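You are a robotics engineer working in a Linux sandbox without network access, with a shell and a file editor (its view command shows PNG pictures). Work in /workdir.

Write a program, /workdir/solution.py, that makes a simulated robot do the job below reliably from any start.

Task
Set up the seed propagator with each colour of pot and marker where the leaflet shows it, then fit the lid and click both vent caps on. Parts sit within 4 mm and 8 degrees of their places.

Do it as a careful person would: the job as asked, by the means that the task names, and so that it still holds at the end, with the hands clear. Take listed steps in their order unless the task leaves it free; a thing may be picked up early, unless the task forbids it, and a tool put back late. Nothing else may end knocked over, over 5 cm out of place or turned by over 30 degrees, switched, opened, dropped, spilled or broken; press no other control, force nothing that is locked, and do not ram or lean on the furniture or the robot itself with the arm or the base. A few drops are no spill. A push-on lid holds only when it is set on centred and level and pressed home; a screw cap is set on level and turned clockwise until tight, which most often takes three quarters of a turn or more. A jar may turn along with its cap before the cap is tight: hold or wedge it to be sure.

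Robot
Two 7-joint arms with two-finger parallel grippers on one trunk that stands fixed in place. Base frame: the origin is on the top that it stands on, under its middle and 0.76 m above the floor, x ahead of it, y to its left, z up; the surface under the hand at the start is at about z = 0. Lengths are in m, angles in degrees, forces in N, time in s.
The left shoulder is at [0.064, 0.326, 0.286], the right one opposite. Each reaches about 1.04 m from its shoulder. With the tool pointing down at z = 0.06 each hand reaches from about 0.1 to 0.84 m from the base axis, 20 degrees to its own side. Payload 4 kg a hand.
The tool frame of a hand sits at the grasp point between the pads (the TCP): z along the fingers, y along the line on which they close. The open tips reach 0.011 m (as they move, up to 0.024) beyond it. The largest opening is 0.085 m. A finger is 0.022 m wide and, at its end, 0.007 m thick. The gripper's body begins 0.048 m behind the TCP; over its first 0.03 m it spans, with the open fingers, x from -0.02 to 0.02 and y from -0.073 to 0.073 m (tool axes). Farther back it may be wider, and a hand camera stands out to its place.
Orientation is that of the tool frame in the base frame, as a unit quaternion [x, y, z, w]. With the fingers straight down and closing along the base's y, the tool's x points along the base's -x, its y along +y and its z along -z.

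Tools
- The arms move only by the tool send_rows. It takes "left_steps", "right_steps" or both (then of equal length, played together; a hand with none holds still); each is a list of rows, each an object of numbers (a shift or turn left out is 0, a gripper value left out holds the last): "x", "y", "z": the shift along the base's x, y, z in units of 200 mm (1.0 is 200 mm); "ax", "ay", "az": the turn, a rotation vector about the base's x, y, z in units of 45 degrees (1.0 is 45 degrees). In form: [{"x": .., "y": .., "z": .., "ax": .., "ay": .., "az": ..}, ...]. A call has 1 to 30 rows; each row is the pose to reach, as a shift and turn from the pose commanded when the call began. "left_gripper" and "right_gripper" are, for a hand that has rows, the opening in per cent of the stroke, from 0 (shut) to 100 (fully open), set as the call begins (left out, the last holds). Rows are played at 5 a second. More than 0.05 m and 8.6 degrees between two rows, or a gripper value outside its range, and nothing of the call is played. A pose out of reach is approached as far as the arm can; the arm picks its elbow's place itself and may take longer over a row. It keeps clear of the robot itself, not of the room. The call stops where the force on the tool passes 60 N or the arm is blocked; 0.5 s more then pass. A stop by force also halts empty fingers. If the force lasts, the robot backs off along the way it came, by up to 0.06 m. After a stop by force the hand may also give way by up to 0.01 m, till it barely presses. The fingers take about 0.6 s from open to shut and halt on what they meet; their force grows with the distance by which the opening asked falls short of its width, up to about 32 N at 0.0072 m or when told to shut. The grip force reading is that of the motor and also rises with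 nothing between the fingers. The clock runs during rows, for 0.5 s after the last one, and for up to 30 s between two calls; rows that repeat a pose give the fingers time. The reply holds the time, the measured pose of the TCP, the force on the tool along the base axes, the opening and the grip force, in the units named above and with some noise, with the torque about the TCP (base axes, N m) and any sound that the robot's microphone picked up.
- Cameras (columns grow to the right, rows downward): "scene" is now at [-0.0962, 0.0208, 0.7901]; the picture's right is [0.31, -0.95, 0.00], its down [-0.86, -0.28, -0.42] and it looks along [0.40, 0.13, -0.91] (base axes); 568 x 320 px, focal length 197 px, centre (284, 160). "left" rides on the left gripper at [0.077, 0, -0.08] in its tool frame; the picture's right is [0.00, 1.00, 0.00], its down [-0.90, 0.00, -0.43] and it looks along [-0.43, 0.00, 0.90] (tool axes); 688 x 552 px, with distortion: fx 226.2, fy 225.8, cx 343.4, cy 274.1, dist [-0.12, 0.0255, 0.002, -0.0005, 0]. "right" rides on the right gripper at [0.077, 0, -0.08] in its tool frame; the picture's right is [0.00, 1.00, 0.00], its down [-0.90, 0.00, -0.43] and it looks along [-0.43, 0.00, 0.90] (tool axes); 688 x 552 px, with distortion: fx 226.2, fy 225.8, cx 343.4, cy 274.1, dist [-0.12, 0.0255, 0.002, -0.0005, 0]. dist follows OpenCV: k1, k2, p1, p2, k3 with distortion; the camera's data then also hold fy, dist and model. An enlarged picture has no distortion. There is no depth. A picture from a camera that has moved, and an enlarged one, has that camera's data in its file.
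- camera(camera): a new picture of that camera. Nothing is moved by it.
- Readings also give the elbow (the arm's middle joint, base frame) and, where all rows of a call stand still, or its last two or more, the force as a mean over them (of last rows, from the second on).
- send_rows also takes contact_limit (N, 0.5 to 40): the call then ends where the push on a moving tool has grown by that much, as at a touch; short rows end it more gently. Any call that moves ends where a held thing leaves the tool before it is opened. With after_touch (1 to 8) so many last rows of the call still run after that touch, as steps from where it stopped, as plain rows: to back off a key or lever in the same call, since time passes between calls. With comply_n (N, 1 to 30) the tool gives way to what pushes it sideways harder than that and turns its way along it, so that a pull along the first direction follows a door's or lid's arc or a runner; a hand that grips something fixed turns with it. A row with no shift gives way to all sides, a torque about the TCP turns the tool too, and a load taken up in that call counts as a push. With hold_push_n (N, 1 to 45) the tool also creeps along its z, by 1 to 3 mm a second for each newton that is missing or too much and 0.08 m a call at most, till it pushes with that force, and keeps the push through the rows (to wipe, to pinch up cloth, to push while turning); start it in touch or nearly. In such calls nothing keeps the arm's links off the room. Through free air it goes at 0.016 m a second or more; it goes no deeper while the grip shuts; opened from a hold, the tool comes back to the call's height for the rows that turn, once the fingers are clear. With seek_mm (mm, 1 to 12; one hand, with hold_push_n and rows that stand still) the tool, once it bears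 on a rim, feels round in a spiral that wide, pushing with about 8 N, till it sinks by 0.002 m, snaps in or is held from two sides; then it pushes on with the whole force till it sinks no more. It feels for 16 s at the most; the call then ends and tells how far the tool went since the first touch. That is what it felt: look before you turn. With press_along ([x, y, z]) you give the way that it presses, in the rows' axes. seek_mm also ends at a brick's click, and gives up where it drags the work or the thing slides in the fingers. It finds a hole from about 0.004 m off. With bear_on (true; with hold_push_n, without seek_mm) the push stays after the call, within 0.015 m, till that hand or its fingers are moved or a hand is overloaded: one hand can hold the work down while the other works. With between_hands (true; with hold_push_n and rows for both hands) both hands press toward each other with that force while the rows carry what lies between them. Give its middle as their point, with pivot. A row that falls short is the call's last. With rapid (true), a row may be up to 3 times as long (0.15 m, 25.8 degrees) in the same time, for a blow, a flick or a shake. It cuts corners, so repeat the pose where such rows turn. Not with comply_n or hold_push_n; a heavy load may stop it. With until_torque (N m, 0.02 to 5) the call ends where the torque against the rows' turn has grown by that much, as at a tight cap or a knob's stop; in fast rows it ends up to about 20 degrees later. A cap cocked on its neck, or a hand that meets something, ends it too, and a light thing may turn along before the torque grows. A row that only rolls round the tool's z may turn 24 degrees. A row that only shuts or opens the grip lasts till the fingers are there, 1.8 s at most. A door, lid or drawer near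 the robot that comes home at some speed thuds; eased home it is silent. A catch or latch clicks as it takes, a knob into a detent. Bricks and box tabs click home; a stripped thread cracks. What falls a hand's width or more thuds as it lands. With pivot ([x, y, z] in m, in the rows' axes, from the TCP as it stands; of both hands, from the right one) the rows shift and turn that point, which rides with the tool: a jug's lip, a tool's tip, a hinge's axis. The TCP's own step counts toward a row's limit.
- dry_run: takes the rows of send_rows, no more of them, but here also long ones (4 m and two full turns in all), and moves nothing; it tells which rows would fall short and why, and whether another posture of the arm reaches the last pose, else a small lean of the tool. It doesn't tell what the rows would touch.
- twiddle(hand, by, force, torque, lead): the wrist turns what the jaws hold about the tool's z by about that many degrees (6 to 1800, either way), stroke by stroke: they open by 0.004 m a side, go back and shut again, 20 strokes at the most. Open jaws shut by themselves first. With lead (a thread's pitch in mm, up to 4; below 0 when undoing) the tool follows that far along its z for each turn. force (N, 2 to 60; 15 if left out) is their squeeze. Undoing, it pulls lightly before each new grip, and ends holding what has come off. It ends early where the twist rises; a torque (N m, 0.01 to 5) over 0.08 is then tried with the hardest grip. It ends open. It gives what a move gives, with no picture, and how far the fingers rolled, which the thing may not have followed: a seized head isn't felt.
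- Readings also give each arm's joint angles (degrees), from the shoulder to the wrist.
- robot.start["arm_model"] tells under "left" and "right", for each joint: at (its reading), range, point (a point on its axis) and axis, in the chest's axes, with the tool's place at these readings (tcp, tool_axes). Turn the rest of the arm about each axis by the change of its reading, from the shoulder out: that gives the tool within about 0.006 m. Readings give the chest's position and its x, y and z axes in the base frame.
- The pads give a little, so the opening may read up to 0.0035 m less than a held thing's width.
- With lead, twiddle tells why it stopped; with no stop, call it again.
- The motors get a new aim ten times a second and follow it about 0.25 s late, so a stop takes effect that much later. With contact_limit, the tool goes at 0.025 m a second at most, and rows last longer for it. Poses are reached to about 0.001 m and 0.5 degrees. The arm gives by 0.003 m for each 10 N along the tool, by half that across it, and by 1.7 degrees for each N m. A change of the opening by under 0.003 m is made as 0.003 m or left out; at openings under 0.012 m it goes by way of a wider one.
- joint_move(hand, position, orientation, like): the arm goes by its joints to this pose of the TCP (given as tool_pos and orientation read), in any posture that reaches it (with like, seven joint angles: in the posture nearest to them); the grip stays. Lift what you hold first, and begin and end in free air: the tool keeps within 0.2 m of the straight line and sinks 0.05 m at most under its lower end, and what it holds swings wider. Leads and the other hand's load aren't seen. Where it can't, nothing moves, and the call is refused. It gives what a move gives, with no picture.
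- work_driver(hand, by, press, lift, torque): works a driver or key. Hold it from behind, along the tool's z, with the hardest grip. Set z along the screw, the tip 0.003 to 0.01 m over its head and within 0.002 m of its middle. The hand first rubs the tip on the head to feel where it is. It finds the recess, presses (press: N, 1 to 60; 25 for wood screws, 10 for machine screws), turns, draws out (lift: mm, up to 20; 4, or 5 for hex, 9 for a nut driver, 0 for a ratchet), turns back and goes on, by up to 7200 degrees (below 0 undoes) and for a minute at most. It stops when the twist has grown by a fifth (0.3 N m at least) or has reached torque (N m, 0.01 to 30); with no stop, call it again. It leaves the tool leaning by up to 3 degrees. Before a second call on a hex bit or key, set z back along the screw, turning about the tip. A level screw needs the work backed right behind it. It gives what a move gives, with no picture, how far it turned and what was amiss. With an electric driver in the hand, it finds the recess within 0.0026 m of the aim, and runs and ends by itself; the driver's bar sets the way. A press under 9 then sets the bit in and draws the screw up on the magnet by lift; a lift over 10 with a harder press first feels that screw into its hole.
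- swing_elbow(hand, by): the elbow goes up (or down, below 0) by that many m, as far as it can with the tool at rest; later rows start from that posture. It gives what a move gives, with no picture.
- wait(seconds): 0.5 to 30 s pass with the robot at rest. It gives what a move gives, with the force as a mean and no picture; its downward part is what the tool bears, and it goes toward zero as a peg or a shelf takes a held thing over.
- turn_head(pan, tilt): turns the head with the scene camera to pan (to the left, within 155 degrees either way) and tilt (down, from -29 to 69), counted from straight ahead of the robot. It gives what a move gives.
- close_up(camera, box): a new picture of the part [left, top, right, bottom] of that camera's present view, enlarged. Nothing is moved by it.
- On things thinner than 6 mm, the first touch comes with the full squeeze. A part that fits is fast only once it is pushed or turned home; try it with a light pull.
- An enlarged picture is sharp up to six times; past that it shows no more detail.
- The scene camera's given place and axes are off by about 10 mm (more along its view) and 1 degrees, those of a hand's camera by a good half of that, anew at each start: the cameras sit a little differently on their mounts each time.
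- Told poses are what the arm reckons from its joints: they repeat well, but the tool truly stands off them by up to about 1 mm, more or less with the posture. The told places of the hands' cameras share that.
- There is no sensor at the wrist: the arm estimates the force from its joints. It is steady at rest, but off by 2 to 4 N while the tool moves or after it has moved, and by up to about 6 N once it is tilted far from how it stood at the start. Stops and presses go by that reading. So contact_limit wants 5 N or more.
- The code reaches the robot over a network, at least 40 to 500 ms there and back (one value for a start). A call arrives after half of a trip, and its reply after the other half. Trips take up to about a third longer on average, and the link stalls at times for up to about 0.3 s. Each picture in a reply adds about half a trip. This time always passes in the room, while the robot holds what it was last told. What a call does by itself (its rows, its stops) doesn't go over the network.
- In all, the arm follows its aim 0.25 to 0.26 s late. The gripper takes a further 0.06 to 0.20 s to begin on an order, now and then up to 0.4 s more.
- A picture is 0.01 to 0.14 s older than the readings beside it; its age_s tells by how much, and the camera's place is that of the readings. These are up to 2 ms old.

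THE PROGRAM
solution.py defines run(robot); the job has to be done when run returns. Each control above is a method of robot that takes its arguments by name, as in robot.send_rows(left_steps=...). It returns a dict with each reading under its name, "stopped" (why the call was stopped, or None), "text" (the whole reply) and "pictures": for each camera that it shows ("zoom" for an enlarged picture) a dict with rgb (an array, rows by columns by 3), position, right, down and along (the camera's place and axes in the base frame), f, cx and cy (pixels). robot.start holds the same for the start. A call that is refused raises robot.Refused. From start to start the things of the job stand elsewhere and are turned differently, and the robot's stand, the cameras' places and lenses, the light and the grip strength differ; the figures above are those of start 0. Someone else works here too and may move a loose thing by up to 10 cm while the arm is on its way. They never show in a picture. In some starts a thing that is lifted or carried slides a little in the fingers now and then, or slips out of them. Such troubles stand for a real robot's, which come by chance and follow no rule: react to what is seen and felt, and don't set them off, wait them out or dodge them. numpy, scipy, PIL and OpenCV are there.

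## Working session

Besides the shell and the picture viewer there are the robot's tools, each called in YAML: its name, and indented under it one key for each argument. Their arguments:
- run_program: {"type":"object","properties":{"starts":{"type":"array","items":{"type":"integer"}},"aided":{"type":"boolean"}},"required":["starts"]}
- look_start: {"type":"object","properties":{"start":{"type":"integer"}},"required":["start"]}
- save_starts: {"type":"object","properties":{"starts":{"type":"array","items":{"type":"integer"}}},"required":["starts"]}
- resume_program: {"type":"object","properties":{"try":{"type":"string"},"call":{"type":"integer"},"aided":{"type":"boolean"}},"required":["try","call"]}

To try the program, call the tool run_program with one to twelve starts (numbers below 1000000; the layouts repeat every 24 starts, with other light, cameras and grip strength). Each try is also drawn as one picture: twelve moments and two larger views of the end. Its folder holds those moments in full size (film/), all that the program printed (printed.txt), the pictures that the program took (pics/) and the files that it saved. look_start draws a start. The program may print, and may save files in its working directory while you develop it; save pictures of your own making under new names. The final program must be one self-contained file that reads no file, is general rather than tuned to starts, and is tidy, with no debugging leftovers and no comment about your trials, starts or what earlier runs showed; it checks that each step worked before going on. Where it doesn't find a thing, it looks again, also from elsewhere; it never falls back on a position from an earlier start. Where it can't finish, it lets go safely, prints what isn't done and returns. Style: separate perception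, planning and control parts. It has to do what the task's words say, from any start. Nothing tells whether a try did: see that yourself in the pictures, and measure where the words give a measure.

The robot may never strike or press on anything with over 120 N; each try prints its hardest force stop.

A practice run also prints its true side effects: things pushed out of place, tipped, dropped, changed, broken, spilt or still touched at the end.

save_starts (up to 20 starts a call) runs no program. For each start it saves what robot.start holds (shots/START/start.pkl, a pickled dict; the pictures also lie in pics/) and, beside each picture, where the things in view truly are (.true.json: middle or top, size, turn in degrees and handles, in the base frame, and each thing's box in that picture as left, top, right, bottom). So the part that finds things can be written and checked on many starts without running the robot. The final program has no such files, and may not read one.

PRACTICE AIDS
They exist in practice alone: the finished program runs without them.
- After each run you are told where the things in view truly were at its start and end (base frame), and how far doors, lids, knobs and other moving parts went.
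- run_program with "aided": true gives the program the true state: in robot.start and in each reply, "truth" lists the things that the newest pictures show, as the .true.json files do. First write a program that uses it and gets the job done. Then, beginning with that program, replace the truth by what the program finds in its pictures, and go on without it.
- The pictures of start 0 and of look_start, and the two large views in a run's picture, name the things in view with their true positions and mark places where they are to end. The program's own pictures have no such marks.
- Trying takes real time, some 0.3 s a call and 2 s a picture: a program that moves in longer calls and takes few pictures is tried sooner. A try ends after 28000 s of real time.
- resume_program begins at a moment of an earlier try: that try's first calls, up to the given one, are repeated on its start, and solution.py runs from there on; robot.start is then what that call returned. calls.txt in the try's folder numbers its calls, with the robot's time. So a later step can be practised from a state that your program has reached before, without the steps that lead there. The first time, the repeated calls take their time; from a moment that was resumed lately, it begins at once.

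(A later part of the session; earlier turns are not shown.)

```bash
cd /workdir; cat src/f_eyes.py src/h_control.py
```

```text
def settled(shape, frame):
    """The pose made level if it nearly is; a round thing that leans is turned so that its y stays level."""
    if tilt_of(frame) < 5 * DEG:
        return levelled(frame, frame[2, 3])
    if shape.round and tilt_of(frame) < 175 * DEG:
        across = unit(np.cross(Z, frame[:3, 2]))
        return pose(np.c_[np.cross(across, frame[:3, 2]), across, frame[:3, 2]], frame[:3, 3])
    return frame


def misfit(shape, frame, goal):
    """How far a thing's middle is from where the goal has it, and by what angle it is turned from it."""
    offset = np.linalg.norm(move(frame, shape.middle) - move(goal, shape.middle))
    if shape.round:
        return offset, angle_between(frame[:3, 2], goal[:3, 2])
    return offset, min(np.linalg.norm(to_twist(inverse(goal @ spin) @ frame)[3:]) for spin in shape.turns)


def within(shape, frame, goal, distance, angle):
    offset, turned = misfit(shape, frame, goal)
    return offset < distance and turned < angle


def grounded(frame, upward, tilt):
    """The prior for a thing at this pose that slides and turns freely on a level top, but rises and tips only so much."""
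    return restrained(frame, shift(*frame[:3, 3]), (0.03, 0.03, upward), (tilt, tilt, 0.6))


def best_of(fits):
    """The first of the fits that leaves no doubt, or else the best."""
    seen = []
    for found in fits:
        if found.good and found.quality > 0.84:
            return found
        seen.append(found)
    return max(seen, key=lambda entry: (entry.good, entry.quality))


class Eyes:
    """Takes pictures with the cameras on the hands, and finds things in them."""

    def __init__(self, machine, bench):
        self.machine, self.bench = machine, bench
        self.lenses = {arm: machine.robot.start["pictures"][arm.side] for arm in machine.arms}
        self.cameras = {arm: inverse(arm.frame) @ Picture(self.lenses[arm]).told for arm in machine.arms}
        self.gains = {arm: Picture(self.lenses[arm]).white_balance() for arm in machine.arms}
        self.mounts = {arm: np.eye(4) for arm in machine.arms}

    def picture(self, arm, data):
        screens = [body for other in self.machine.arms for body in other.bodies()[:-1 if other is arm else None]]
        return Picture(data, self.mounts[arm], [MAST] + screens, self.gains[arm])

    def wide(self, arm):
        return self.picture(arm, self.machine.call("camera", camera=arm.side)["pictures"][arm.side])

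    def close(self, arm, points, margin=0.015):
        """An enlarged picture of the points and so much round them."""
        lens, local = self.lenses[arm], move(inverse(arm.frame @ self.cameras[arm] @ self.mounts[arm]), points)
        flat = np.clip(local[:, :2] / np.maximum(local[:, 2:], 0.01), -1.5, 1.5)
        square = dots(flat, flat)[:, None]
        pixels = lens["f"] * flat * (1 + lens["dist"][0] * square + lens["dist"][1] * square ** 2) + (lens["cx"], lens["cy"])
        size = np.array(lens["rgb"].shape[1::-1])
        spread = np.ptp(pixels, axis=0) + 2 * margin * lens["f"] / np.median(local[:, 2])
        extent = size * np.clip(np.max(spread / size), 1 / 6, 0.8)
        corner = np.clip((pixels.min(axis=0) + pixels.max(axis=0) - extent) / 2, 0, size - extent)
        reply = self.machine.call("close_up", camera=arm.side, box=[int(n) for n in (*corner, *(corner + extent))])
        return self.picture(arm, reply["pictures"]["zoom"])

    def fit(self, thing, pictures, frame, prior, reach, **options):
        screens = self.bench.bodies([other for other in self.bench.things if other is thing or other.lost])
        if thing.shape is MARKER and thing.carrier not in self.machine.arms and tilt_of(frame) < 20 * DEG:
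            screens.append(Body("holder", frame, [HOLDER]))
        return fit(thing.shape, thing.colour, frame, pictures, screens, prior, reach, **options)

    def resting(self, thing, pictures, frame, reach, upward):
        """Fits a thing that rests near this pose, about so far above or below it at most."""
        flat = thing.shape.reach > 0.1
        found = self.fit(thing, pictures, frame, grounded(frame, upward, (0.3 if flat else 4) * DEG), reach)
        found.frame = settled(thing.shape, found.frame)
        if tilt_of(found.frame) < DEG:
            level = self.fit(thing, pictures, found.frame, grounded(found.frame, upward, 0.1 * DEG), 1.5 * MM)
            level.frame = settled(thing.shape, level.frame)
            return level
        return found

    def locate(self, thing, pictures, reach=8 * MM):
        """Measures a thing near where it is thought to rest, and tells whether it is there."""
        found = self.resting(thing, pictures, thing.frame, reach, 2 * MM)
        thing.lost = not found.good
        if found.good:
            thing.frame = found.frame
        return found.good

    def check(self, thing, arm, reach=8 * MM):
        return self.locate(thing, [self.close(arm, thing.corners)], reach)

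    def candidates(self, thing, picture):
        """For each place where a wide picture may show a lost thing, some poses, the likeliest first."""
        bench, shape = self.bench, thing.shape
        known = [other for other in bench.things if not other.lost]
        alike = [other.body() for other in known if other.colour == thing.colour or other is bench.leaflet
                 or (other is bench.lid and thing.colour == "white")]
        upward = shape.floor + MM
        for place in search(shape, thing.colour, picture, [other.body() for other in known], alike):
            if shape is BASE:
                place += [frame @ turn(Z, np.pi) for frame in place[:2]]
            if shape.round and tilt_of(np.array(place)).min() > 0:
                place.append(shift(*move(place[0], shape.middle)[:2], shape.floor))
            guesses = [self.resting(thing, [picture], frame, max(shape.reach / 8, 8 * MM), upward) for frame in place]
            guesses.sort(key=lambda guess: -guess.quality)
            if guesses[0].quality > 0.35:
                yield [guess.frame for guess in guesses] + place

    def spot(self, thing, arm, picture):
        """Searches a wide picture for a lost thing, and makes sure of it in an enlarged one. Tells whether it is found."""
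        for frames in self.candidates(thing, picture):
            zoom = self.close(arm, move(frames[0], thing.shape.corners))
            found = best_of(self.resting(thing, [zoom], frame, 8 * MM, thing.shape.floor + MM) for frame in frames)
            if found.good and move(found.frame, thing.shape.corners)[:, 2].min() > -0.012:
                thing.frame, thing.lost = found.frame, False
                return True
        return False

    def held(self, arm, pictures, local):
        """Measures the thing in a hand, which may have slid or swung from this pose in the tool's frame."""
        thing, pinch = arm.load, arm.frame @ shift(z=tip_reach(arm.opening) - 0.01)
        start = arm.frame @ local
        guesses = [start] + [turned_about(start, turn(pinch[:3, 1], angle * DEG), pinch[:3, 3]) for angle in (9, -9, 20, -20, 35, -35)]
        guesses += [raised(guess, -drop) for drop in (6 * MM, 12 * MM) for guess in guesses[:3]]
        slack = (np.array([3, 1, 3]) * MM, np.array([2, 5, 2]) * DEG)
        best = best_of(self.fit(thing, pictures, guess, restrained(guess, pinch, *slack), 5 * MM) for guess in guesses)
        if not best.good:
            raise Trouble(f"the {thing.name} cannot be made out in the hand")
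        return inverse(arm.frame) @ best.frame

    def anchored(self, arm, anchor, thing):
        """A picture of a thing whose camera is put right by a second one, of an anchor whose pose is known."""
        reference, picture = self.close(arm, anchor.corners), self.close(arm, thing.corners)
        found = self.fit(anchor, [reference], anchor.frame, restrained(anchor.frame, shift(*anchor.middle), 2 * MM, 0.2 * DEG), 5 * MM)
        if found.good:
            picture.frame = anchor.frame @ inverse(found.frame) @ picture.frame
        return picture

    def read_leaflet(self, arm):
        """The colours for the rings and for the slots, each None if it cannot be read."""
        page = self.bench.leaflet.frame
        picture = self.close(arm, move(page, PANELS))
        return [read_panel(picture, page, panel) for panel in (POT_PANEL, MARKER_PANEL)]

    def calibrate(self, arm, pictures):
        """Finds how the camera sits on a hand from its pictures of the base. Tells whether they all agree."""
        base, sights = self.bench.base, []
        for picture in pictures:
            found = self.fit(base, [picture], base.frame, LOOSE, 18 * MM)
            if found.good:
                spread = np.linalg.inv(found.information + LOOSE) + np.linalg.inv(stiffness(0.3 * MM, 0.06 * DEG))
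                sights.append((picture.told, inverse(picture.frame) @ found.frame, np.linalg.cholesky(np.linalg.inv(spread)).T))
        if len(sights) < 3:
            return False

        def misses(values):
            return [to_twist(inverse(told @ from_twist(values[6:]) @ seen) @ base.frame @ from_twist(values[:6])) for told, seen, _ in sights]

        def residuals(values):
            frame = base.frame @ from_twist(values[:6])
            priors = [frame[2:3, 3] / (0.7 * MM), frame[:2, 2] / (0.1 * DEG), values[6:9] / (7 * MM), values[9:] / (0.7 * DEG)]
            return np.concatenate(priors + [sight[2] @ miss for sight, miss in zip(sights, misses(values))])

        values = least_squares(residuals, np.zeros(12), loss="soft_l1", f_scale=2, x_scale=MM).x
        if max(np.linalg.norm(miss[:2]) for miss in misses(values)) > 2 * MM:
            return False
        base.frame, self.mounts[arm] = settled(BASE, base.frame @ from_twist(values[:6])), from_twist(values[6:])
        return True


# ======================================================================================
# Control
# ======================================================================================

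class Machine:
    """The robot's controls; each reply updates what is known of both arms, and the sounds heard so far."""

    def __init__(self, robot):
        self.robot, self.heard = robot, []
        chest = pose(np.transpose(robot.start["chest axes"]), robot.start["chest position"])
        self.arms = [Arm(self, side, Chain(robot.start["arm_model"][side], chest)) for side in ("left", "right")]
        for arm in self.arms:
            arm.note(robot.start)

    def call(self, control, **arguments):
        try:
            reply = getattr(self.robot, control)(**arguments)
        except self.robot.Refused as refusal:
            raise Trouble(f"{control} was refused: {refusal}") from refusal
        self.heard.append(str(reply.get("heard")))
        for arm in self.arms:
            arm.note(reply)
        for arm in self.arms:
            arm.mind_load()
        return reply


class Arm:
    """One arm: its readings (frame is the tool's pose), the thing that it holds, and its plain moves."""

    def __init__(self, machine, side, chain):
        self.machine, self.side, self.chain = machine, side, chain
        self.frame = self.joints = self.opening = self.load = self.load_width = None

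    def note(self, reply):
        if f"{self.side}_tool_pos" in reply:
            self.frame = pose(Rotation.from_quat(reply[f"{self.side}_orientation"]).as_matrix(), reply[f"{self.side}_tool_pos"])
            self.joints = np.radians(reply[f"{self.side}_joint angles"])
            self.opening = np.clip(reply[f"{self.side}_grip_width"], 0, WIDEST)

    def mind_load(self):
        if self.load is not None and self.opening < 0.88 * self.load_width - MM:
            thing, self.load = self.load, None
            thing.ride_on(None)
            thing.lost = True
            raise Trouble(f"the {thing.name} is not between the fingers")

    def bodies(self, joints=None):
        """The column, the links and the hand, now or in a given posture; the camera's case comes last."""
        tools, points, _ = self.chain.forward((self.joints if joints is None else joints)[None])
        tool = self.frame if joints is None else tools[0]
        corners = [self.chain.shoulder * (1, 1, 0), *points[0, [1, 3, 5]], move(tool, -0.22 * Z)]
        links = [rod(f"{self.side} arm", a, b, 0.052) for a, b in zip(corners, corners[1:])]
        return links + [Body(f"{self.side} hand", tool, solids)
                        for solids in (pads(self.opening) + knuckles(self.opening) + HOUSING, [CAMERA_CASE])]

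    def _send(self, twists, **options):
        scale = np.repeat([0.2, 45 * DEG], 3)
        rows = [dict(zip(("x", "y", "z", "ax", "ay", "az"), (twist / scale).tolist())) for twist in twists]
        return self.machine.call("send_rows", **{f"{self.side}_steps": rows}, **options)

    def slide(self, target, step=0.025, **options):
        """Goes straight to a pose, so far with each row. Returns why it stopped short, or None."""
        twist = np.r_[target[:3, 3] - self.frame[:3, 3], to_twist(target @ inverse(self.frame))[3:]]
        count = int(np.clip(max(np.linalg.norm(twist[:3]) / step, np.linalg.norm(twist[3:]) / (5 * DEG)) + 1, 1, 29))
        return self._send([twist * min(row / count, 1) for row in range(1, count + 2)], **options)["stopped"]

    def grip(self, opening):
        self._send([np.zeros(6)] * 2, **{f"{self.side}_gripper": float(np.clip(100 * opening / WIDEST, 0, 100))})

    def seize(self, thing, hold):
        """Shuts the fingers on a thing and makes sure that they stand as wide as it is."""
        self.grip(hold.width - 12 * MM)
        if self.opening > hold.width + 3 * MM:
            raise Trouble(f"the fingers do not close on the {thing.name}")
        self.load, self.load_width = thing, hold.width
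        thing.ride_on(self)
        self.mind_load()

    def release(self):
        thing, self.load = self.load, None
        thing.ride_on(None)
        self.grip(self.load_width + 2 * PUT_GAP)

    def push(self, force, rows=8, **options):
        """Presses straight down with so many newtons."""
        self._send([np.zeros(6)] * rows, hold_push_n=force, press_along=[0, 0, -1], **options)

    def follow(self, route):
        """Goes through these postures, by legs short enough for the arm to take them as they were planned."""
        for posture in route:
            legs = int(np.max(np.abs(posture - self.joints) / (np.array([60, 40, 60, 40, 60, 60, 100]) * DEG))) + 1
            if np.abs(posture - self.joints).max() < 0.2 * DEG:
                continue
            for joints in np.linspace(self.joints, posture, legs + 1)[1:]:
                tool = self.chain.forward(joints[None])[0][0]
                reply = self.machine.call("joint_move", hand=self.side, position=tool[:3, 3].tolist(),
                                          orientation=Rotation.from_matrix(tool[:3, :3]).as_quat().tolist(),
                                          like=np.degrees(joints).tolist())
                if reply["stopped"]:
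                    raise Trouble(f"the {self.side} arm stopped on its way: {reply['stopped']}")
```

```bash
cd /workdir; cat src/g_planning.py
```

```text
# ======================================================================================
# Planning
# ======================================================================================

BACK_OFF = 0.075    # from where the hand looks at a thing and goes straight in
TRANSIT = 0.012     # room to spare on the way from place to place
TAKE_GAP = 7 * MM   # between each pad and a thing before it is taken
PUT_GAP = 4.5 * MM  # and once it is let go
CAMERA_AT = np.array([0.077, 0, -0.08])

Grasp = namedtuple("Grasp", "cost arm hold tool posture")


class Chain:
    """The joints of one arm. Angles are in radians, and every method takes a stack of postures or poses."""

    def __init__(self, model, chest):
        self.points, self.axes = move(chest, model["point"]), unit(model["axis"]) @ chest[:3, :3].T
        self.tool = chest @ pose(Rotation.from_matrix(np.transpose(model["tool_axes"])).as_matrix(), model["tcp"])
        self.at, (self.low, self.high) = np.radians(model["at"]), np.radians(model["range"]).T
        self.upper, self.fore = np.linalg.norm(self.points[[3, 5]] - self.points[[1, 3]], axis=1)
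        self.hand = np.linalg.norm(self.tool[:3, 3] - self.points[5])
        self.shoulder = np.r_[self.points[0, :2], self.points[1, 2]]

    def forward(self, joints):
        """The tool's pose, and a point on each joint's axis and that axis."""
        frames, points, axes = np.tile(np.eye(4), (len(joints), 1, 1)), [], []
        for point, axis, angles in zip(self.points, self.axes, (joints - self.at).T):
            points.append(frames[:, :3, :3] @ point + frames[:, :3, 3])
            axes.append(frames[:, :3, :3] @ axis)
            step = np.tile(np.eye(4), (len(joints), 1, 1))
            step[:, :3, :3] = Rotation.from_rotvec(angles[:, None] * axis).as_matrix()
            step[:, :3, 3] = point - step[:, :3, :3] @ point
            frames = frames @ step
        return frames @ self.tool, np.stack(points, axis=1), np.stack(axes, axis=1)

    def guess(self, frames):
        """Postures with the elbow up that nearly reach the poses."""
        reach = frames[:, :3, 3] - self.hand * frames[:, :3, 2] - self.shoulder
        span = np.clip(np.linalg.norm(reach, axis=1), 0.2, self.upper + self.fore - 0.01)
        joints = np.zeros((len(frames), 7))
        joints[:, 0] = np.sign(self.axes[0, 2]) * np.arctan2(reach[:, 1], reach[:, 0])
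        joints[:, 1] = angle_between(reach, Z) - np.arccos((self.upper ** 2 + span ** 2 - self.fore ** 2) / (2 * self.upper * span))
        joints[:, 3] = np.arccos((span ** 2 - self.upper ** 2 - self.fore ** 2) / (2 * self.upper * self.fore))
        tools, _, axes = self.forward(joints)
        basis = np.stack([np.cross(axes[:, 5], axes[:, 4]), axes[:, 5], axes[:, 4]], axis=2)
        rest = basis.transpose(0, 2, 1) @ frames[:, :3, :3] @ tools[:, :3, :3].transpose(0, 2, 1) @ basis
        roll = np.arctan2(rest[:, 1, 2], rest[:, 0, 2])
        flip = np.abs(roll) > 110 * DEG
        joints[:, 4] = roll + np.pi * flip
        joints[:, 5] = np.arccos(np.clip(rest[:, 2, 2], -1, 1)) * np.where(flip, -1, 1)
        joints[:, 6] = np.sign(dots(axes[:, 4], axes[:, 6])) * np.arctan2(rest[:, 2, 1], -rest[:, 2, 0]) + np.pi * flip
        return (joints + np.pi) % (2 * np.pi) - np.pi

    def solve(self, frames, seeds=None):
        """The postures next to the seeds that reach the poses with the upper arm's roll kept, and which do."""
        joints = self.guess(frames) if seeds is None else np.array(np.broadcast_to(seeds, (len(frames), 7)))
        for _ in range(12):
            tools, points, axes = self.forward(joints)
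            turns = Rotation.from_matrix(frames[:, :3, :3] @ tools[:, :3, :3].transpose(0, 2, 1)).as_rotvec()
            miss = np.c_[frames[:, :3, 3] - tools[:, :3, 3], 0.3 * turns]
            effect = np.concatenate([np.cross(axes, tools[:, None, :3, 3] - points), 0.3 * axes], axis=2)
            effect[:, 2] = 0
            step = (effect @ np.linalg.solve(effect.transpose(0, 2, 1) @ effect + 1e-5 * np.eye(6), miss[..., None]))[..., 0]
            joints += step / np.maximum(np.abs(step).max(axis=1, keepdims=True) / 0.4, 1)
        within = (joints > self.low + 2 * DEG) & (joints < self.high - 2 * DEG)
        return joints, (np.abs(miss).max(axis=1) < 1e-4) & within.all(axis=1)

    def strain(self, joints):
        """A cost for postures near a joint's limit or with the elbow or wrist nearly straight."""
        spare = np.minimum(joints - self.low, self.high - joints)
        spare = np.c_[spare, np.abs(joints[:, 5]) - 8 * DEG, joints[:, 3] - 15 * DEG]
        return 40 * (np.maximum(1 - spare / (14 * DEG), 0) ** 2).sum(axis=1)


@lru_cache(maxsize=64)
def hand_probes(*openings):
    """Points on the hand with the fingers at each of these openings, and the room that each point needs."""
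    groups = [(HOUSING + [CAMERA_CASE], 0.035, 0.01), (knuckles(max(openings)), 0.02, 0.004)]
    groups += [(pads(opening), 0.008, MM) for opening in openings]
    points = [np.concatenate([block.surface(spacing) for block in blocks]) for blocks, spacing, _ in groups]
    return np.concatenate(points), np.concatenate([np.full(len(part), group[2]) for part, group in zip(points, groups)])


def clearances(chain, joints, bodies, openings, load=None, ample=0.04):
    """The room to spare between an arm, with the points of its load, and each body; the last row is to itself."""
    tools, points, _ = chain.forward(joints)
    probes, needs = hand_probes(*np.round(openings, 3))
    if load is not None:
        probes, needs = np.r_[probes, load], np.r_[needs, np.full(len(load), 2 * MM)]
    middle = (probes.min(axis=0) + probes.max(axis=0)) / 2
    reach = np.max(np.linalg.norm(probes - middle, axis=1) + needs)
    probes, middles = move(tools, probes), move(tools, middle[None])[:, 0]
    corners = [points[:, 1], points[:, 3], points[:, 5], tools[:, :3, 3] - 0.2 * tools[:, :3, 2]]
    links = np.concatenate([np.linspace(a, b, 7, axis=1)[:, 1:] for a, b in zip(corners, corners[1:])], axis=1)
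    rooms = []
    for body in bodies:
        room = (body.distance(links, exact_within=0.11) - np.repeat([0.065, 0.06, 0.055], 6)).min(axis=1)
        near = body.distance(middles, exact_within=0) < reach + ample
        if near.any():
            room[near] = np.minimum(room[near], (body.distance(probes[near], exact_within=ample) - needs).min(axis=1))
        rooms.append(room)
    own = [distance_to_line(probes[:, ::3], points[:, None, 1], end) for end in (points[:, None, 3], chain.shoulder * (1, 1, 0))]
    return np.minimum(rooms + [(np.minimum(*own) - needs[::3]).min(axis=1) - 0.055], ample)


def grow_trees(ends, draw, clear, stride=20 * DEG):
    """A path between two postures, found by growing a tree from each toward random postures; or None."""
    trees = [[[end]] for end in ends]

    def nearest(tree, posture):
        return tree[np.argmin(np.linalg.norm(np.array([branch[-1] for branch in tree]) - posture, axis=1))]

    for side in [0, 1] * 500:
        aim = draw()
        branch = nearest(trees[side], aim)
        tip = branch[-1] + stride * unit(aim - branch[-1])
        if clear(branch[-1], tip):
            trees[side].append(branch + [tip])
            other = nearest(trees[1 - side], tip)
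            if clear(tip, other[-1]):
                return (branch + [tip] + other[::-1])[::1 - 2 * side]
    return None


def straightened(path, clear):
    """The path without its start and without the postures that can be passed by."""
    kept = [0]
    while kept[-1] < len(path) - 1:
        ahead = range(len(path) - 1, kept[-1] + 1, -1)
        kept.append(next((index for index in ahead if clear(path[kept[-1]], path[index])), kept[-1] + 1))
    return [path[index] for index in kept[1:]]


def rise_to_carry(shape, frame):
    """How far to lift a thing so that it passes over the pots, and the lid over the markers too."""
    return max((0.115 if shape is LID else 0.09) - move(frame, shape.corners)[:, 2].min(), 0.04)


class Planner:
    """Chooses holds, places, camera views and the ways between them. It moves nothing."""

    def __init__(self, bench, arms):
        self.bench, self.arms = bench, arms
        self.chance, self.doubt = np.random.default_rng(0), 0
        self.homes = {arm: arm.chain.solve((shift(0.36, arm.chain.shoulder[1], 0.3) @ turn(Z, np.pi) @ DOWN)[None])[0][0] for arm in arms}

    def home(self, arm, roll=None):
        """A posture with the hand high above the bench in front of its own shoulder."""
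        return np.r_[self.homes[arm][:6], np.clip(arm.joints[6], -2, 2) if roll is None else roll]

    def whim(self, count):
        """Random extra costs that grow with the doubt, so that a step that failed is tried in another way."""
        return self.chance.uniform(0, 12 * self.doubt, count)

    def obstacles(self, arm, without=(), now=False):
        """What is in an arm's way, now or once the other arm, if its hand is empty, has gone home."""
        other = next(other for other in self.arms if other is not arm)
        posture = other.joints if now or other.load else self.home(other)
        return self.bench.room() + self.bench.bodies([*without, arm.load]) + other.bodies(posture)

    def airspace(self, arm, now=False):
        """The obstacles for a hand that is on its way or looks about."""
        return self.obstacles(arm, now=now) + [Body("low air", np.eye(4), [Block((-1, -2, -1), (2, 2, self.bench.unsafe_below))])]

    def route(self, arm, goal):
        """Postures to go through, one after the other, that take the arm to the goal clear of everything."""
        ends, bodies = np.array([arm.joints, goal]), self.airspace(arm, now=True)
        load = None if arm.load is None else move(arm.load.local, arm.load.shape.surface)
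        need = np.minimum(clearances(arm.chain, ends, bodies, [arm.opening], load).min(axis=1) - 3 * MM, TRANSIT)

        def clear(*path):
            samples = [np.linspace(a, b, int(np.abs(b - a).max() / (2.5 * DEG)) + 3) for a, b in zip(path, path[1:])]
            return np.all(clearances(arm.chain, np.concatenate(samples), bodies, [arm.opening], load).min(axis=1) >= need)

        if clear(*ends):
            return [goal]
        for rise in (0.03, 0.06, 0.1, 0.15):
            joints, reached = arm.chain.solve(raised(arm.chain.forward(ends)[0], rise), ends)
            for detour in (joints[:1], joints[1:], joints) if reached.all() else ():
                if clear(ends[0], *detour, goal):
                    return [*detour, goal]
        corners = np.array([*ends, self.home(arm, goal[6])])
        spread = np.array([30, 20, 0, 25, 40, 30, 50]) * DEG
        limits = (np.maximum(corners.min(axis=0) - spread, arm.chain.low + 3 * DEG),
                  np.minimum(corners.max(axis=0) + spread, arm.chain.high - 3 * DEG))
        path = grow_trees(ends, lambda: self.chance.uniform(*limits), clear)
        if path is None:
            raise Trouble(f"no clear way for the {arm.side} arm")
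        return straightened(path, clear)

    def rate(self, arm, frames, openings, bodies, rise):
        """The cost of working at each tool pose, going in and out along the fingers and straight up and down.

        Returns the costs, endless where it cannot be done, and the postures when backed off and when raised.
        """
        joints, possible = arm.chain.solve(frames)
        costs = np.where(possible, 0.3 * angle_between(frames[:, :3, 2], -Z) / DEG, np.inf)
        tight, strain, postures = np.full(len(frames), 0.015), np.zeros(len(frames)), []
        flat = np.array([body.name == "top" or body.name.startswith("board") for body in bodies] + [False])
        for station in (frames, backed(frames, BACK_OFF / 2), raised(frames, rise / 3), backed(frames, BACK_OFF), raised(frames, rise)):
            live = np.flatnonzero(np.isfinite(costs))
            postures.append(joints.copy())
            if len(live):
                postures[-1][live], reached = arm.chain.solve(station[live], joints[live])
                room = clearances(arm.chain, postures[-1][live], bodies, openings)
                steady = np.abs(postures[-1] - joints)[live].max(axis=1) < 45 * DEG
                costs[live[~(reached & steady & (room.min(axis=0) > 0))]] = np.inf
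                tight[live] = np.minimum(tight[live], room[~flat].min(axis=0))
                strain[live] = np.maximum(strain[live], arm.chain.strain(postures[-1][live]))
        travel = np.abs(joints - arm.joints).max(axis=1) / DEG
        return costs + 60 * (1 - tight / 0.015) ** 2 + strain + 0.04 * travel + self.whim(len(costs)), postures[3], postures[4]

    def _holds(self, arm, thing, frame, gap, extra=()):
        """The costs of every hold of a thing at this pose, by hold and by turn, with the tool's poses and postures."""
        shape, bodies = thing.shape, self.obstacles(arm, [thing]) + list(extra)
        tools = np.array([frame @ np.array(shape.turns) @ hold.frame for hold in shape.holds])
        widths, count = np.array([hold.width for hold in shape.holds]), len(shape.turns)
        costs, postures = np.zeros((len(widths), count)), np.zeros((len(widths), count, 7))
        for width in set(widths):
            rated = self.rate(arm, tools[widths == width].reshape(-1, 4, 4), [width, width + 2 * gap], bodies, rise_to_carry(shape, frame))
            costs[widths == width], postures[widths == width] = rated[0].reshape(-1, count), rated[1].reshape(-1, count, 7)
        return costs, tools, postures

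    def grasp(self, thing, start, goal, extra=()):
        """The best way, if any, to take a thing at one pose such that the same hand can put it at another."""
        options = []
        for arm in self.arms:
            taking, tools, postures = self._holds(arm, thing, start, TAKE_GAP, extra)
            if np.isfinite(taking).any():
                putting = self._holds(arm, thing, goal, PUT_GAP, extra)[0].min(axis=1)
                costs = taking + (putting + [0.5 * abs(hold.lean) / DEG for hold in thing.shape.holds])[:, None]
                best = np.unravel_index(np.argmin(costs), costs.shape)
                options.append(Grasp(costs[best], arm, thing.shape.holds[best[0]], tools[best], postures[best]))
        return min((option for option in options if np.isfinite(option.cost)), key=lambda option: option.cost, default=None)

    def delivery(self, arm, seat):
        """The seat with the held thing turned as suits the arm best, and the posture above it; or None."""
        shape = arm.load.shape
        costs, _, postures = self.rate(arm, seat.frame @ np.array(shape.turns) @ inverse(arm.load.local),
                                       [arm.opening, arm.opening + 2 * PUT_GAP], self.obstacles(arm), rise_to_carry(shape, seat.frame))
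        best = np.argmin(costs)
        return (Seat(seat.host, seat.local @ shape.turns[best], seat.entry), postures[best]) if np.isfinite(costs[best]) else None

    def poke(self, arm, thing):
        """The tool's pose with the shut finger tips on a thing's top, and the posture above it."""
        tools = shift(*thing.middle[:2], thing.corners[:, 2].max() + tip_reach(0)) @ np.array(spins(12)) @ DOWN
        costs, postures, _ = self.rate(arm, tools, [0], self.obstacles(arm, [thing]), 0.04)
        if not np.isfinite(costs).any():
            raise Trouble(f"the {thing.name} cannot be reached from above")
        return tools[np.argmin(costs)], postures[np.argmin(costs)]

    def free_places(self, thing):
        """Seats on the bare top or on a board, the roomiest and nearest first."""
        spots = np.array([(x, y, 0) for x in np.arange(0.1, 0.55, 0.02) for y in np.arange(-0.44, 0.6, 0.02)])
        radius = max(np.linalg.norm(move(stand, thing.shape.corners)[:, :2], axis=1).max() for stand in thing.shape.stands)
        room, level = np.full(len(spots), 0.1), np.ones(len(spots), bool)
        for board in (board for board in self.bench.boards if board.frame is not None):
            beyond = (np.abs(move(inverse(board.frame), spots)) - BOARD.corners.max(axis=0))[:, :2].max(axis=1)
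            spots[beyond < 0, 2] = BOARD_TOP
            level &= np.abs(beyond) > radius + 5 * MM
        for body in self.bench.room()[:1] + self.bench.bodies([thing, *self.bench.boards]):
            room = np.minimum(room, body.distance(spots + 0.02 * Z) - radius)
        level &= (spots[:, 1] < self.bench.ends[1] - 0.1) & (room > 0.015)
        merit = np.where(level, room - 0.1 * np.linalg.norm(spots - thing.middle, axis=1), -np.inf)
        while np.isfinite(merit).any():
            spot = spots[np.argmax(merit)]
            merit[np.linalg.norm(spots - spot, axis=1) < 0.06] = -np.inf
            yield Seat(None, shift(*spot))

    def can_bring(self, thing, seat):
        if thing.carrier in self.arms:
            return self.delivery(thing.carrier, seat) is not None
        return self.grasp(thing, thing.frame, seat.frame) is not None

    def stopover(self, thing, goal, extra=()):
        """A free place, with a way to lie there, from which a thing gets to its goal in one or two more moves; or None."""
        def holds(frame, gap=TAKE_GAP, bodies=extra):
            return np.array([self._holds(arm, thing, frame, gap, bodies)[0].min(axis=1) for arm in self.arms])

        held, last = thing.carrier in self.arms, holds(goal, PUT_GAP)
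        first = None if held else holds(thing.frame, bodies=())
        spots, stops = list(itertools.islice(self.free_places(thing), 18)), []
        rounds = [[Seat(None, spot.frame @ thing.shape.stands[0]) for spot in spots[start:start + 6]] for start in (0, 6, 12)]
        rounds += [[Seat(None, spot.frame @ stand) for stand in thing.shape.stands[1:]] for spot in spots[:9]]
        for places in rounds if held or np.isfinite(first).any() else ():
            for place in places:
                there = holds(place.frame)
                reached = (0 if self.delivery(thing.carrier, place) else np.inf) if held else np.min(first + there)
                stops.append((place, there, reached, np.min(there + last)))
            ways = [(reached + onward, place) for place, _, reached, onward in stops]
            ways += [(reached + np.min(there + later) + onward + 100, place)
                     for place, there, reached, _ in stops for _, later, _, onward in stops]
            cost, place = min(ways, key=lambda way: way[0], default=(np.inf, None))
            if np.isfinite(cost):
                return place
        return None

    def lookouts(self, near=()):
        """Points to look at, each with a way to look: round the given points first, then all over the bench."""
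        for point, way in itertools.product(near, compass(3)):
            yield point * (1, 1, 0), unit(0.5 * way - Z)
        for way, x, y in itertools.product(compass(4)[[0, 2, 1, 3]], (0.3, 0.14, 0.47), (0.33, 0, -0.33)):
            yield np.array([x, y, 0]), unit(0.45 * way - Z)

    def view(self, arms, points, distance, wishes, without=()):
        """An arm and a posture from which its camera sees the points, looking about along one of the wished ways."""
        target, options = np.mean(points, axis=0), []
        tools = np.array([spin @ turn(Y, -lean) @ DOWN for lean in leans(60) for spin in spins(18)])
        rays = tools[:, :3, :3] @ unit((-0.15, 0, 1))
        tools[:, :3, 3] = target - distance * rays - tools[:, :3, :3] @ CAMERA_AT
        off = angle_between(rays[:, None], np.atleast_2d(wishes)).min(axis=1) / DEG
        tools, rays, off = tools[off < 50], rays[off < 50], off[off < 50]
        for arm in arms:
            joints, possible = arm.chain.solve(tools)
            if not possible.any():
                continue
            joints, count = joints[possible], possible.sum()
            room = clearances(arm.chain, joints, self.airspace(arm), [arm.opening]).min(axis=0)
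            eyes = np.repeat(target - distance * rays[possible], len(points), axis=0)
            hidden = np.any([body.cuts(np.tile(points, (count, 1)), eyes, shrink=MM)
                             for body in self.obstacles(arm, without) + arm.bodies()[:1]], axis=0).reshape(count, -1)
            costs = (off[possible] + 100 * hidden.mean(axis=1) + arm.chain.strain(joints) + 30 * (1 - room / 0.04) ** 2
                     + 0.05 * np.abs(joints - arm.joints).max(axis=1) / DEG + self.whim(count))
            options += [(cost, arm, posture) for cost, spare, posture in zip(costs, room, joints) if spare > TRANSIT]
        if not options:
            raise Trouble("there is no place to look from")
        return min(options, key=lambda option: option[0])[1:]
```

```bash
cd /workdir; cat src/i_job.py; cat dev/trace.py
```

```text
# ======================================================================================
# The job
# ======================================================================================

ATTEMPTS = 6            # at a step, before it is put off or given up
TOUCH = 8               # N, the push at which a hand on its way in has met something
SEATING = 10            # N, enough to seat a loose fit
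GRIP_HOLDS = 22         # N, the hardest push under which a part stays put between the fingers
IN_PLACE = (3 * MM, 6 * DEG)


class Job:
    """The steps of the work. Each makes sure of its effect and raises Trouble if that is missing."""

    def __init__(self, robot):
        self.machine, self.bench = Machine(robot), Bench()
        self.arms = self.machine.arms
        self.planner, self.eyes = Planner(self.bench, self.arms), Eyes(self.machine, self.bench)
        self.seats = {}

    # ----- Getting about

    def park(self, arm):
        home = self.planner.home(arm)
        if np.abs(home - arm.joints).max() > 2 * DEG:
            arm.follow(self.planner.route(arm, home))

    def go(self, arm, posture):
        for other in self.arms:
            if other is not arm and other.load is None:
                self.park(other)
        arm.follow(self.planner.route(arm, posture))

    def look_at(self, points, distance, wishes, without=(), arms=None):
        """Brings an empty hand's camera to where it sees the points, and returns its arm."""
        arms = arms or [arm for arm in self.arms if arm.load is None]
        arm, posture = self.planner.view(arms, points, distance, wishes, without)
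        self.go(arm, posture)
        return arm

    def insist(self, step, *arguments):
        """Repeats a step, each time from how things then stand, until it reports that it is done."""
        self.planner.doubt = 0
        for _ in range(ATTEMPTS):
            try:
                if step(*arguments):
                    return
            except Trouble as trouble:
                print(f"Trying again: {trouble}.")
                self.planner.doubt += 1
        raise Trouble("a step failed again and again")

    # ----- Finding things

    def scan(self, point, way, things):
        """Looks for those of the things that are lost from one lookout, and returns the picture taken there."""
        arm = self.look_at([point], 0.36, way, things)
        picture = self.eyes.wide(arm)
        lost = [thing for thing in self.bench.things if thing in things and thing.lost]
        found = [self.eyes.spot(thing, arm, picture) for thing in lost]
        for index, thing in enumerate(lost):
            if thing.lost and any(found[index:]):
                self.eyes.spot(thing, arm, picture)
        return picture

    def hunt(self, things, skip=0):
        """Looks from one lookout after another, but for the first few, until none of the things is lost."""
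        lost = [thing for thing in things if thing.lost]
        for arm in self.arms:
            if lost and arm.load is not None:
                self.park(arm)
        lookouts = self.planner.lookouts([thing.middle for thing in lost if thing.frame is not None])
        for point, way in itertools.islice(lookouts, skip, None):
            if any(thing.lost for thing in lost):
                with contextlib.suppress(Trouble):
                    self.scan(point, way, lost)
        if any(thing.lost for thing in lost):
            raise Trouble("not found: " + ", ".join(thing.name for thing in lost if thing.lost))

    def calibrate(self, arm):
        base, pictures = self.bench.base, []
        self.hunt([base])
        for way in compass(4):
            self.look_at(base.corners[:8], 0.3, unit(0.6 * way - Z), [base], [arm])
            pictures.append(self.eyes.close(arm, base.corners))
        base.lost = not self.eyes.calibrate(arm, pictures)
        return not base.lost

    def survey(self):
        """Finds the bench's ends and all that stands on it."""
        bench = self.bench
        pictures = [self.scan(point, way, bench.things) for point, way in itertools.islice(self.planner.lookouts(), 3)]
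        left = bench_end(pictures[0], bench.bodies())
        bench.ends = (left - BENCH_LENGTH, left)
        self.hunt([bench.leaflet, *bench.parts], skip=3)
        bench.holders = [Body("holder", marker.frame, [HOLDER]) for marker in bench.markers.values()]
        bench.unsafe_below = 0.075
        return True

    def read_leaflet(self):
        leaflet = self.bench.leaflet
        self.hunt([leaflet])
        for aside in (0, 0.5, -0.5):
            way = unit(leaflet.frame[:3, :3] @ (aside, 1, 0))
            pots, markers = self.eyes.read_leaflet(self.look_at(move(leaflet.frame, PANELS), 0.3, way, [leaflet]))
            if pots and markers:
                self.seats = self.bench.seats(pots, markers)
                return True
        leaflet.lost = True
        raise Trouble("the leaflet cannot be read")

    # ----- Moving one part

    def take(self, thing, seat):
        """Picks a thing up such that it can be put on the seat."""
        planned = thing.frame
        grasp = self.planner.grasp(thing, planned, seat.frame)
        arm, opening = grasp.arm, grasp.hold.width + 2 * TAKE_GAP
        self.go(arm, grasp.posture)
        arm.grip(opening)
        if not (self.eyes.check(thing, arm) and within(thing.shape, thing.frame, planned, 5 * MM, 6 * DEG)):
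            raise Trouble(f"the {thing.name} is not where it was")
        tool, planned = thing.frame @ inverse(planned) @ grasp.tool, thing.frame
        arm.slide(backed(tool, BACK_OFF))
        try:
            if arm.slide(tool, contact_limit=TOUCH):
                thing.lost = True
                raise Trouble(f"the fingers met something on the way to the {thing.name}")
            if not (self.eyes.check(thing, arm, 4 * MM) and within(thing.shape, thing.frame, planned, 4 * MM, 6 * DEG)):
                raise Trouble(f"the {thing.name} has moved")
            arm.seize(thing, grasp.hold)
        except Trouble:
            arm.grip(opening)
            arm.slide(backed(arm.frame, BACK_OFF))
            raise
        arm.slide(raised(arm.frame, rise_to_carry(thing.shape, thing.frame)))

    def observe(self, arm, anchor, thing, wishes):
        """A picture of a thing by the other hand, in agreement with what this arm knows of the anchor."""
        observer = self.look_at(move(thing.frame, thing.shape.surface), 0.2 + thing.shape.reach, wishes, [thing])
        picture = self.eyes.anchored(observer, anchor, thing)
        self.park(observer)
        return picture

    def gauge(self, arm, host):
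        """Measures the held thing and its host. Returns the thing's pose in the hand as the hand's own camera has it.

        That camera sees a marker only edge on and the base only through the lid, so the other hand looks at those.
        """
        thing = arm.load
        own = self.eyes.close(arm, thing.corners)
        thing.local = glimpse = self.eyes.held(arm, [own], thing.local)
        if host is None:
            return glimpse
        if thing.shape is LID:
            self.eyes.locate(host, [self.observe(arm, thing, host, unit(compass(8)[1::2] - 0.6 * Z))])
        else:
            self.eyes.check(host, arm)
        if host.lost:
            raise Trouble(f"the {host.name} is not where it was")
        if thing.shape is MARKER:
            faces = np.array([way for way in compass(16) if abs(way @ thing.frame[:3, 1]) > 0.65])
            thing.local = self.eyes.held(arm, [self.observe(arm, host, thing, unit(faces - 0.6 * Z))], thing.local)
        return glimpse

    def line_up(self, arm, seat):
        """Brings the held thing to just above its seat, and returns that seat as the thing is turned for it."""
        thing = arm.load
        for _ in range(4):
            plan = self.planner.delivery(arm, seat)
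            if plan is None:
                raise Trouble(f"the {thing.name} cannot be put there as it is held")
            turned, planned = plan[0], plan[0].frame @ inverse(thing.local)
            self.go(arm, plan[1])
            glimpse = self.gauge(arm, seat.host)
            tool = turned.frame @ inverse(thing.local)
            change = to_twist(inverse(planned) @ tool)
            if np.linalg.norm(change[:3]) > 6 * MM or np.linalg.norm(change[3:]) > 5 * DEG:
                continue
            arm.slide(raised(tool, arm.frame[2, 3] - tool[2, 3]))
            stopped = arm.slide(raised(tool, seat.entry + 5 * MM), contact_limit=TOUCH)
            again = self.eyes.held(arm, [self.eyes.close(arm, thing.corners)], glimpse)
            if not stopped and within(thing.shape, again, glimpse, 1.5 * MM, 1.5 * DEG):
                arm.slide(raised(tool, seat.entry + 4 * MM))
                return turned
            thing.local = again
            arm.slide(raised(arm.frame, rise_to_carry(thing.shape, thing.frame)))
        raise Trouble(f"the {thing.name} does not stay lined up with its place")

    def lower(self, arm, seat):
        """Sets the held thing down into its seat, feeling for the way in if it does not sink by itself."""
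        thing = arm.load
        arm.slide(raised(seat.frame, -2 * MM) @ inverse(thing.local), step=3 * MM, contact_limit=TOUCH)
        arm.push(SEATING)
        if thing.frame[2, 3] - seat.frame[2, 3] > 0.75 * seat.entry > 0:
            arm.push(SEATING, seek_mm=4)
        if thing.shape in (CAP, LID) and seat.host is not None and thing.frame[2, 3] - seat.frame[2, 3] < 0.75 * seat.entry:
            arm.push(GRIP_HOLDS)
        if thing.frame[2, 3] - seat.frame[2, 3] > max(0.4 * seat.entry, 4 * MM) and thing.shape is not CAP:
            arm.slide(raised(arm.frame, rise_to_carry(thing.shape, thing.frame)))
            raise Trouble(f"the {thing.name} does not go down into its place")

    def press_home(self, arm, cap, clicked):
        """Presses on a cap that sits on its neck with the shut fingers, harder each time, until it clicks."""
        arm.grip(0)
        tool, posture = self.planner.poke(arm, cap)
        self.go(arm, posture)
        arm.slide(raised(tool, -2 * MM), contact_limit=TOUCH)
        for force in (28, 36, 45):
            if not clicked():
                arm.push(force, rows=12)
        arm.slide(backed(arm.frame, BACK_OFF))

    def put(self, arm, seat):
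        """Puts the held thing on a seat, lets go and looks whether it sits there."""
        thing = arm.load
        seat = self.line_up(arm, seat)
        self.machine.heard.clear()
        self.lower(arm, seat)
        arm.release()
        arm.slide(backed(arm.frame, BACK_OFF))
        thing.frame = raised(seat.frame, max(thing.frame[2, 3] - seat.frame[2, 3], 0) * (thing.shape is CAP))
        if not self.eyes.check(thing, arm, 5 * MM):
            raise Trouble(f"the {thing.name} is not where it was put")
        if seat.host is None:
            return

        def clicked():
            return any("snap" in sound or "click" in sound for sound in self.machine.heard)

        if thing.shape is CAP and not clicked() and within(CAP, thing.frame, seat.frame, 9 * MM, 10 * DEG):
            self.press_home(arm, thing, clicked)
            thing.frame = seat.frame
            self.eyes.check(thing, arm, 5 * MM)
        if thing.lost or not within(thing.shape, thing.frame, seat.frame, *IN_PLACE) or (thing.shape is CAP and not clicked()):
            raise Trouble(f"the {thing.name} does not sit right")
        thing.ride_on(seat.host)

    def bring(self, thing, seat):
        if thing.carrier not in self.arms:
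            self.take(thing, seat)
        self.put(thing.carrier, seat)

    def stopover(self, thing, goal, extra=()):
        place = self.planner.stopover(thing, goal, extra)
        if place is None:
            thing.lost = thing.carrier is None
            raise Trouble(f"there is no way to get hold of the {thing.name} for its place")
        return place

    def install(self, thing):
        """Takes a part to its seat or, where no one hold serves for that, to a place from which one does."""
        seat = self.seats[thing]
        self.hunt([seat.host, thing])
        if thing.carrier is not seat.host:
            self.bring(thing, seat if self.planner.can_bring(thing, seat) else self.stopover(thing, seat.frame))
        return thing.carrier is seat.host

    def keep_in_reach(self, cap):
        """Moves a cap that the fitted lid would keep the hands from."""
        lid = self.bench.lid
        fitted = self.seats[lid].frame
        goal, later = fitted @ self.seats[cap].local, [lid.body(fitted)]
        self.hunt([cap])
        if cap.carrier is None and self.planner.grasp(cap, cap.frame, goal, later):
            return True
        self.bring(cap, self.stopover(cap, goal, later))
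        return False

    # ----- The whole

    def inspect(self, things):
        """Looks at fitted parts from two sides, and counts those that do not sit right as loose again."""
        base, pictures = self.bench.base, []
        points = np.concatenate([thing.corners for thing in things])
        for way in unit(np.array([(1, 0.4, -1), (-1, -0.4, -1.4)])):
            pictures.append(self.eyes.close(self.look_at(points[::8], 0.27, way, self.bench.things), np.r_[points, base.corners]))
        if self.bench.lid not in things:
            self.eyes.locate(base, pictures)
        for thing in things:
            if not (self.eyes.locate(thing, pictures, 5 * MM) and within(thing.shape, thing.frame, self.seats[thing].frame, *IN_PLACE)):
                print(f"The {thing.name} does not sit right.")
                thing.ride_on(None)
        return all(thing.carrier is not None for thing in things)

    def complete(self, things):
        """Fits these parts in their order, putting off any that will not go, and has a look at the result."""
        for _ in range(3):
            for thing in things:
                try:
                    self.insist(self.install, thing)
                except Trouble:
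                    print(f"Putting off the {thing.name}.")
                    for arm in self.arms:
                        self.insist(self.set_down, arm)
            if all(thing.carrier is not None for thing in things) and self.inspect(things):
                return
        raise Trouble("not all parts could be fitted")

    def work(self):
        bench = self.bench
        for arm in self.arms:
            self.insist(self.calibrate, arm)
        self.insist(self.survey)
        self.insist(self.read_leaflet)
        self.complete([thing for thing in self.seats if thing.shape in (POT, MARKER)])
        for cap in bench.caps:
            self.insist(self.keep_in_reach, cap)
        self.insist(self.install, bench.lid)
        self.complete([bench.lid, *bench.caps])

    def set_down(self, arm):
        """Puts what a hand still holds on the first free place that it can reach."""
        if arm.load is not None:
            places = itertools.islice(self.planner.free_places(arm.load), 25)
            for place in filter(lambda place: self.planner.delivery(arm, place), places):
                self.put(arm, place)
                break
        return arm.load is None

    def finish(self):
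        """Empties the hands, takes them away and tells what is left to do."""
        for arm in self.arms:
            with contextlib.suppress(Trouble):
                self.insist(self.set_down, arm)
            with contextlib.suppress(Trouble):
                self.park(arm)
        left = [thing.name for thing in self.bench.parts if thing not in self.seats or thing.carrier is not self.seats[thing].host]
        print("Not done: " + ", ".join(left) + "." if left else "Done: pots, markers, lid and both vent caps are fitted.")


def run(robot):
    job = Job(robot)
    try:
        job.work()
    except Trouble as trouble:
        print(f"Stopped: {trouble}.")
    job.finish()


# ---- dev tracing
import pickle as _pk, time as _t, copy as _copy
np.set_printoptions(precision=1, suppress=True, linewidth=200)
def tw(T): return to_twist(T) / np.repeat([MM, DEG], 3)
TRUTH = {}; _S = dict(clock=0, calls=0, t0=_t.time(), job=None, n=0)
MK = dict(kale='blue', pea='red', lettuce='yellow', leek='white')
_print = print
def say(*a):
    with open('log.txt', 'a') as f: _print(f"[{_S['calls']} {_S['clock']:.0f}s {_t.time() - _S['t0']:.0f}r]", *a, file=f)
def print(*a):
    say('**', *a)
    if not a[0].startswith('Trying'): _print(*a)
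def _eat(reply):
    tr = reply.get('truth')
    if tr:
        tr = tr['things'] if isinstance(tr, dict) else tr
        caps = [t for t in tr if t['name'] == 'vent cap']
        for t in tr:
            n = t['name']
            n = n.split()[0] + ' pot' if n.endswith('seed pot') else MK[n.split()[0]] + ' marker' if 'marker' in n else {'propagator base': 'base', 'propagator lid': 'lid', 'seed pot board': 'board 1', 'lid board': 'board 2'}.get(n, n)
            if n != 'vent cap':
                job = _S['job']
                if n in TRUTH and job and np.linalg.norm(np.subtract(t['centre'], TRUTH[n]['centre'])) > .004 and not any(a.load and a.load.name == n for a in job.arms):
                    say('  TRUTH moved', n, TRUTH[n]['centre'], '->', t['centre'], t.get('tilt'))
                TRUTH[n] = t
        if caps: TRUTH['caps'] = caps if len(caps) > 1 else caps + sorted(TRUTH.get('caps', []), key=lambda t: -np.linalg.norm(np.subtract(t['centre'], caps[0]['centre'])))[:1]
def truth_of(th, frame=None):
    mid = move(th.frame if frame is None else frame, th.shape.middle)
    c = TRUTH.get('caps', []) if th.shape is CAP else [TRUTH[k] for k in ('board 1', 'board 2') if k in TRUTH] if th.shape is BOARD else [TRUTH[th.name]] if th.name in TRUTH else []
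    return min(c, key=lambda t: np.linalg.norm(mid - t['centre']), default=None)
def err(th, frame=None):
    frame = th.frame if frame is None else frame
    if frame is None: return ''
    t = truth_of(th, frame)
    mid = move(frame, th.shape.middle)
    if not t: return f"at {mid / MM} tilt {tilt_of(frame) / DEG:.1f} yaw {yaw_of(frame) / DEG:.1f}"
    return f"err {(mid - t['centre']) / MM} tilt {tilt_of(frame) / DEG:.1f}/{t.get('tilt')}" + ('' if th.shape.round else f" yaw {yaw_of(frame) / DEG:.1f}/{t.get('yaw')}")
def _wrap(cls, name):
    def deco(f):
        orig = getattr(cls, name)
        setattr(cls, name, lambda self, *a, **k: f(orig, self, *a, **k))
    return deco
@_wrap(Job, '__init__')
def _(o, s, robot): o(s, robot); _S['job'] = s; _eat(robot.start)
@_wrap(Machine, '__init__')
def _(o, s, robot):
    class R:
        start, Refused = robot.start, robot.Refused
        def __getattr__(r, name):
            def f(**k):
                reply = getattr(robot, name)(**k); _S['calls'] += 1; _S['clock'] = reply.get('clock', _S['clock']); _S['reply'] = reply; _eat(reply)
                if reply.get('stopped') and 'as much as was asked' not in reply['stopped']: say('  STOP', name, reply['stopped'][:160])
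                if reply.get('heard'): say('  HEARD', reply['heard'])
                return reply
            return f
    o(s, R())
@_wrap(Eyes, 'picture')
def _(o, s, arm, data):
    p = o(s, arm, data); p.number = _S['calls']
    d = {k: v for k, v in data.items() if k != 'rgb'}; d['png'] = cv2.imencode('.png', np.ascontiguousarray(data['rgb'][:, :, :3]))[1]
    _pk.dump(dict(data=d, side=arm.side, mount=s.mounts[arm], arms={a.side: (a.frame, a.joints, a.opening, a.load and a.load.name) for a in s.machine.arms},
                  things={t.name: (t.frame, t.lost) for t in s.bench.things}, holders=[h.frame for h in s.bench.holders], ends=s.bench.ends, truth=dict(TRUTH)), open(f"p{_S['calls']:04d}.pkl", 'wb'))
    return p
_last = {}
@_wrap(Eyes, 'fit')
def _(o, s, thing, *a, **k):
    f = o(s, thing, *a, **k); _last['best'] = max(_last.get('best', 0), f.quality); _last['f'] = f; _last['n'] = _last.get('n', 0) + 1
    return f
@_wrap(Eyes, 'locate')
def _(o, s, thing, *a, **k):
    r = o(s, thing, *a, **k); say('  locate', thing.name, r, f"q{_last['f'].quality:.2f} t{_last['f'].tint:.2f} n{_last['f'].count}", err(thing, _last['f'].frame)); return r
@_wrap(Eyes, 'spot')
def _(o, s, thing, *a):
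    c = _S['calls']; r = o(s, thing, *a)
    if not thing.lost or c != _S['calls']: say('  spot', thing.name, 'MISS' if thing.lost else err(thing), 'zooms', _S['calls'] - c)
    return r
@_wrap(Eyes, 'held')
def _(o, s, arm, pics, local):
    _last.clear()
    try: r = o(s, arm, pics, local)
    except Trouble: say('  held FAILED', _last.get('best'), err(arm.load)); raise
    say('  held', f"q{_last['best']:.2f} t{_last['f'].tint:.2f} n{_last['f'].count} fits {_last['n']}", 'change', tw(inverse(local) @ r), err(arm.load, arm.frame @ r)); return r
@_wrap(Eyes, 'calibrate')
def _(o, s, arm, pics): r = o(s, arm, pics); say('calibrate', arm.side, r, tw(s.mounts[arm]), err(s.bench.base)); return r
@_wrap(Eyes, 'read_leaflet')
def _(o, s, arm): r = o(s, arm); say('leaflet', r, 'ends', s.bench.ends); return r
@_wrap(Job, 'scan')
def _(o, s, point, way, things): say('scan', point / MM, way, [t.name for t in things if t.lost][:4]); return o(s, point, way, things)
@_wrap(Job, 'take')
def _(o, s, thing, seat): say('take', thing.name, 'to', seat.host and seat.host.name, seat.frame[:3, 3] / MM); return o(s, thing, seat)
@_wrap(Arm, 'seize')
def _(o, s, thing, hold):
    try: return o(s, thing, hold)
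    finally: say('  seize', s.side, f"lean {hold.lean / DEG:.0f} tool tilt {180 - tilt_of(s.frame) / DEG:.0f} open {s.opening / MM:.1f} N {_S['reply'][s.side + '_finger_force']}")
@_wrap(Job, 'lower')
def _(o, s, arm, seat): _S['seat'] = seat; say('  near', tw(inverse(seat.frame) @ arm.load.frame)); return o(s, arm, seat)
@_wrap(Arm, 'push')
def _(o, s, force, **k):
    o(s, force, **k); say('  push', force, k or '', tw(inverse(_S['seat'].frame) @ s.load.frame) if s.load else s.frame[:3, 3] / MM, _S['reply'][s.side + '_ft_force'])
@_wrap(Job, 'put')
def _(o, s, arm, seat):
    t = arm.load; o(s, arm, seat); m = misfit(t.shape, t.frame, seat.frame); say('PLACED', t.name, f"{m[0] / MM:.1f} mm {m[1] / DEG:.1f} deg")
@_wrap(Job, 'inspect')
def _(o, s, things):
    r = o(s, things); say('INSPECT', r, [(round(m[0] / MM, 1), round(m[1] / DEG, 1)) for m in (np.array(misfit(t.shape, t.frame, s.seats[t].frame)).tolist() for t in things)]); return r
```

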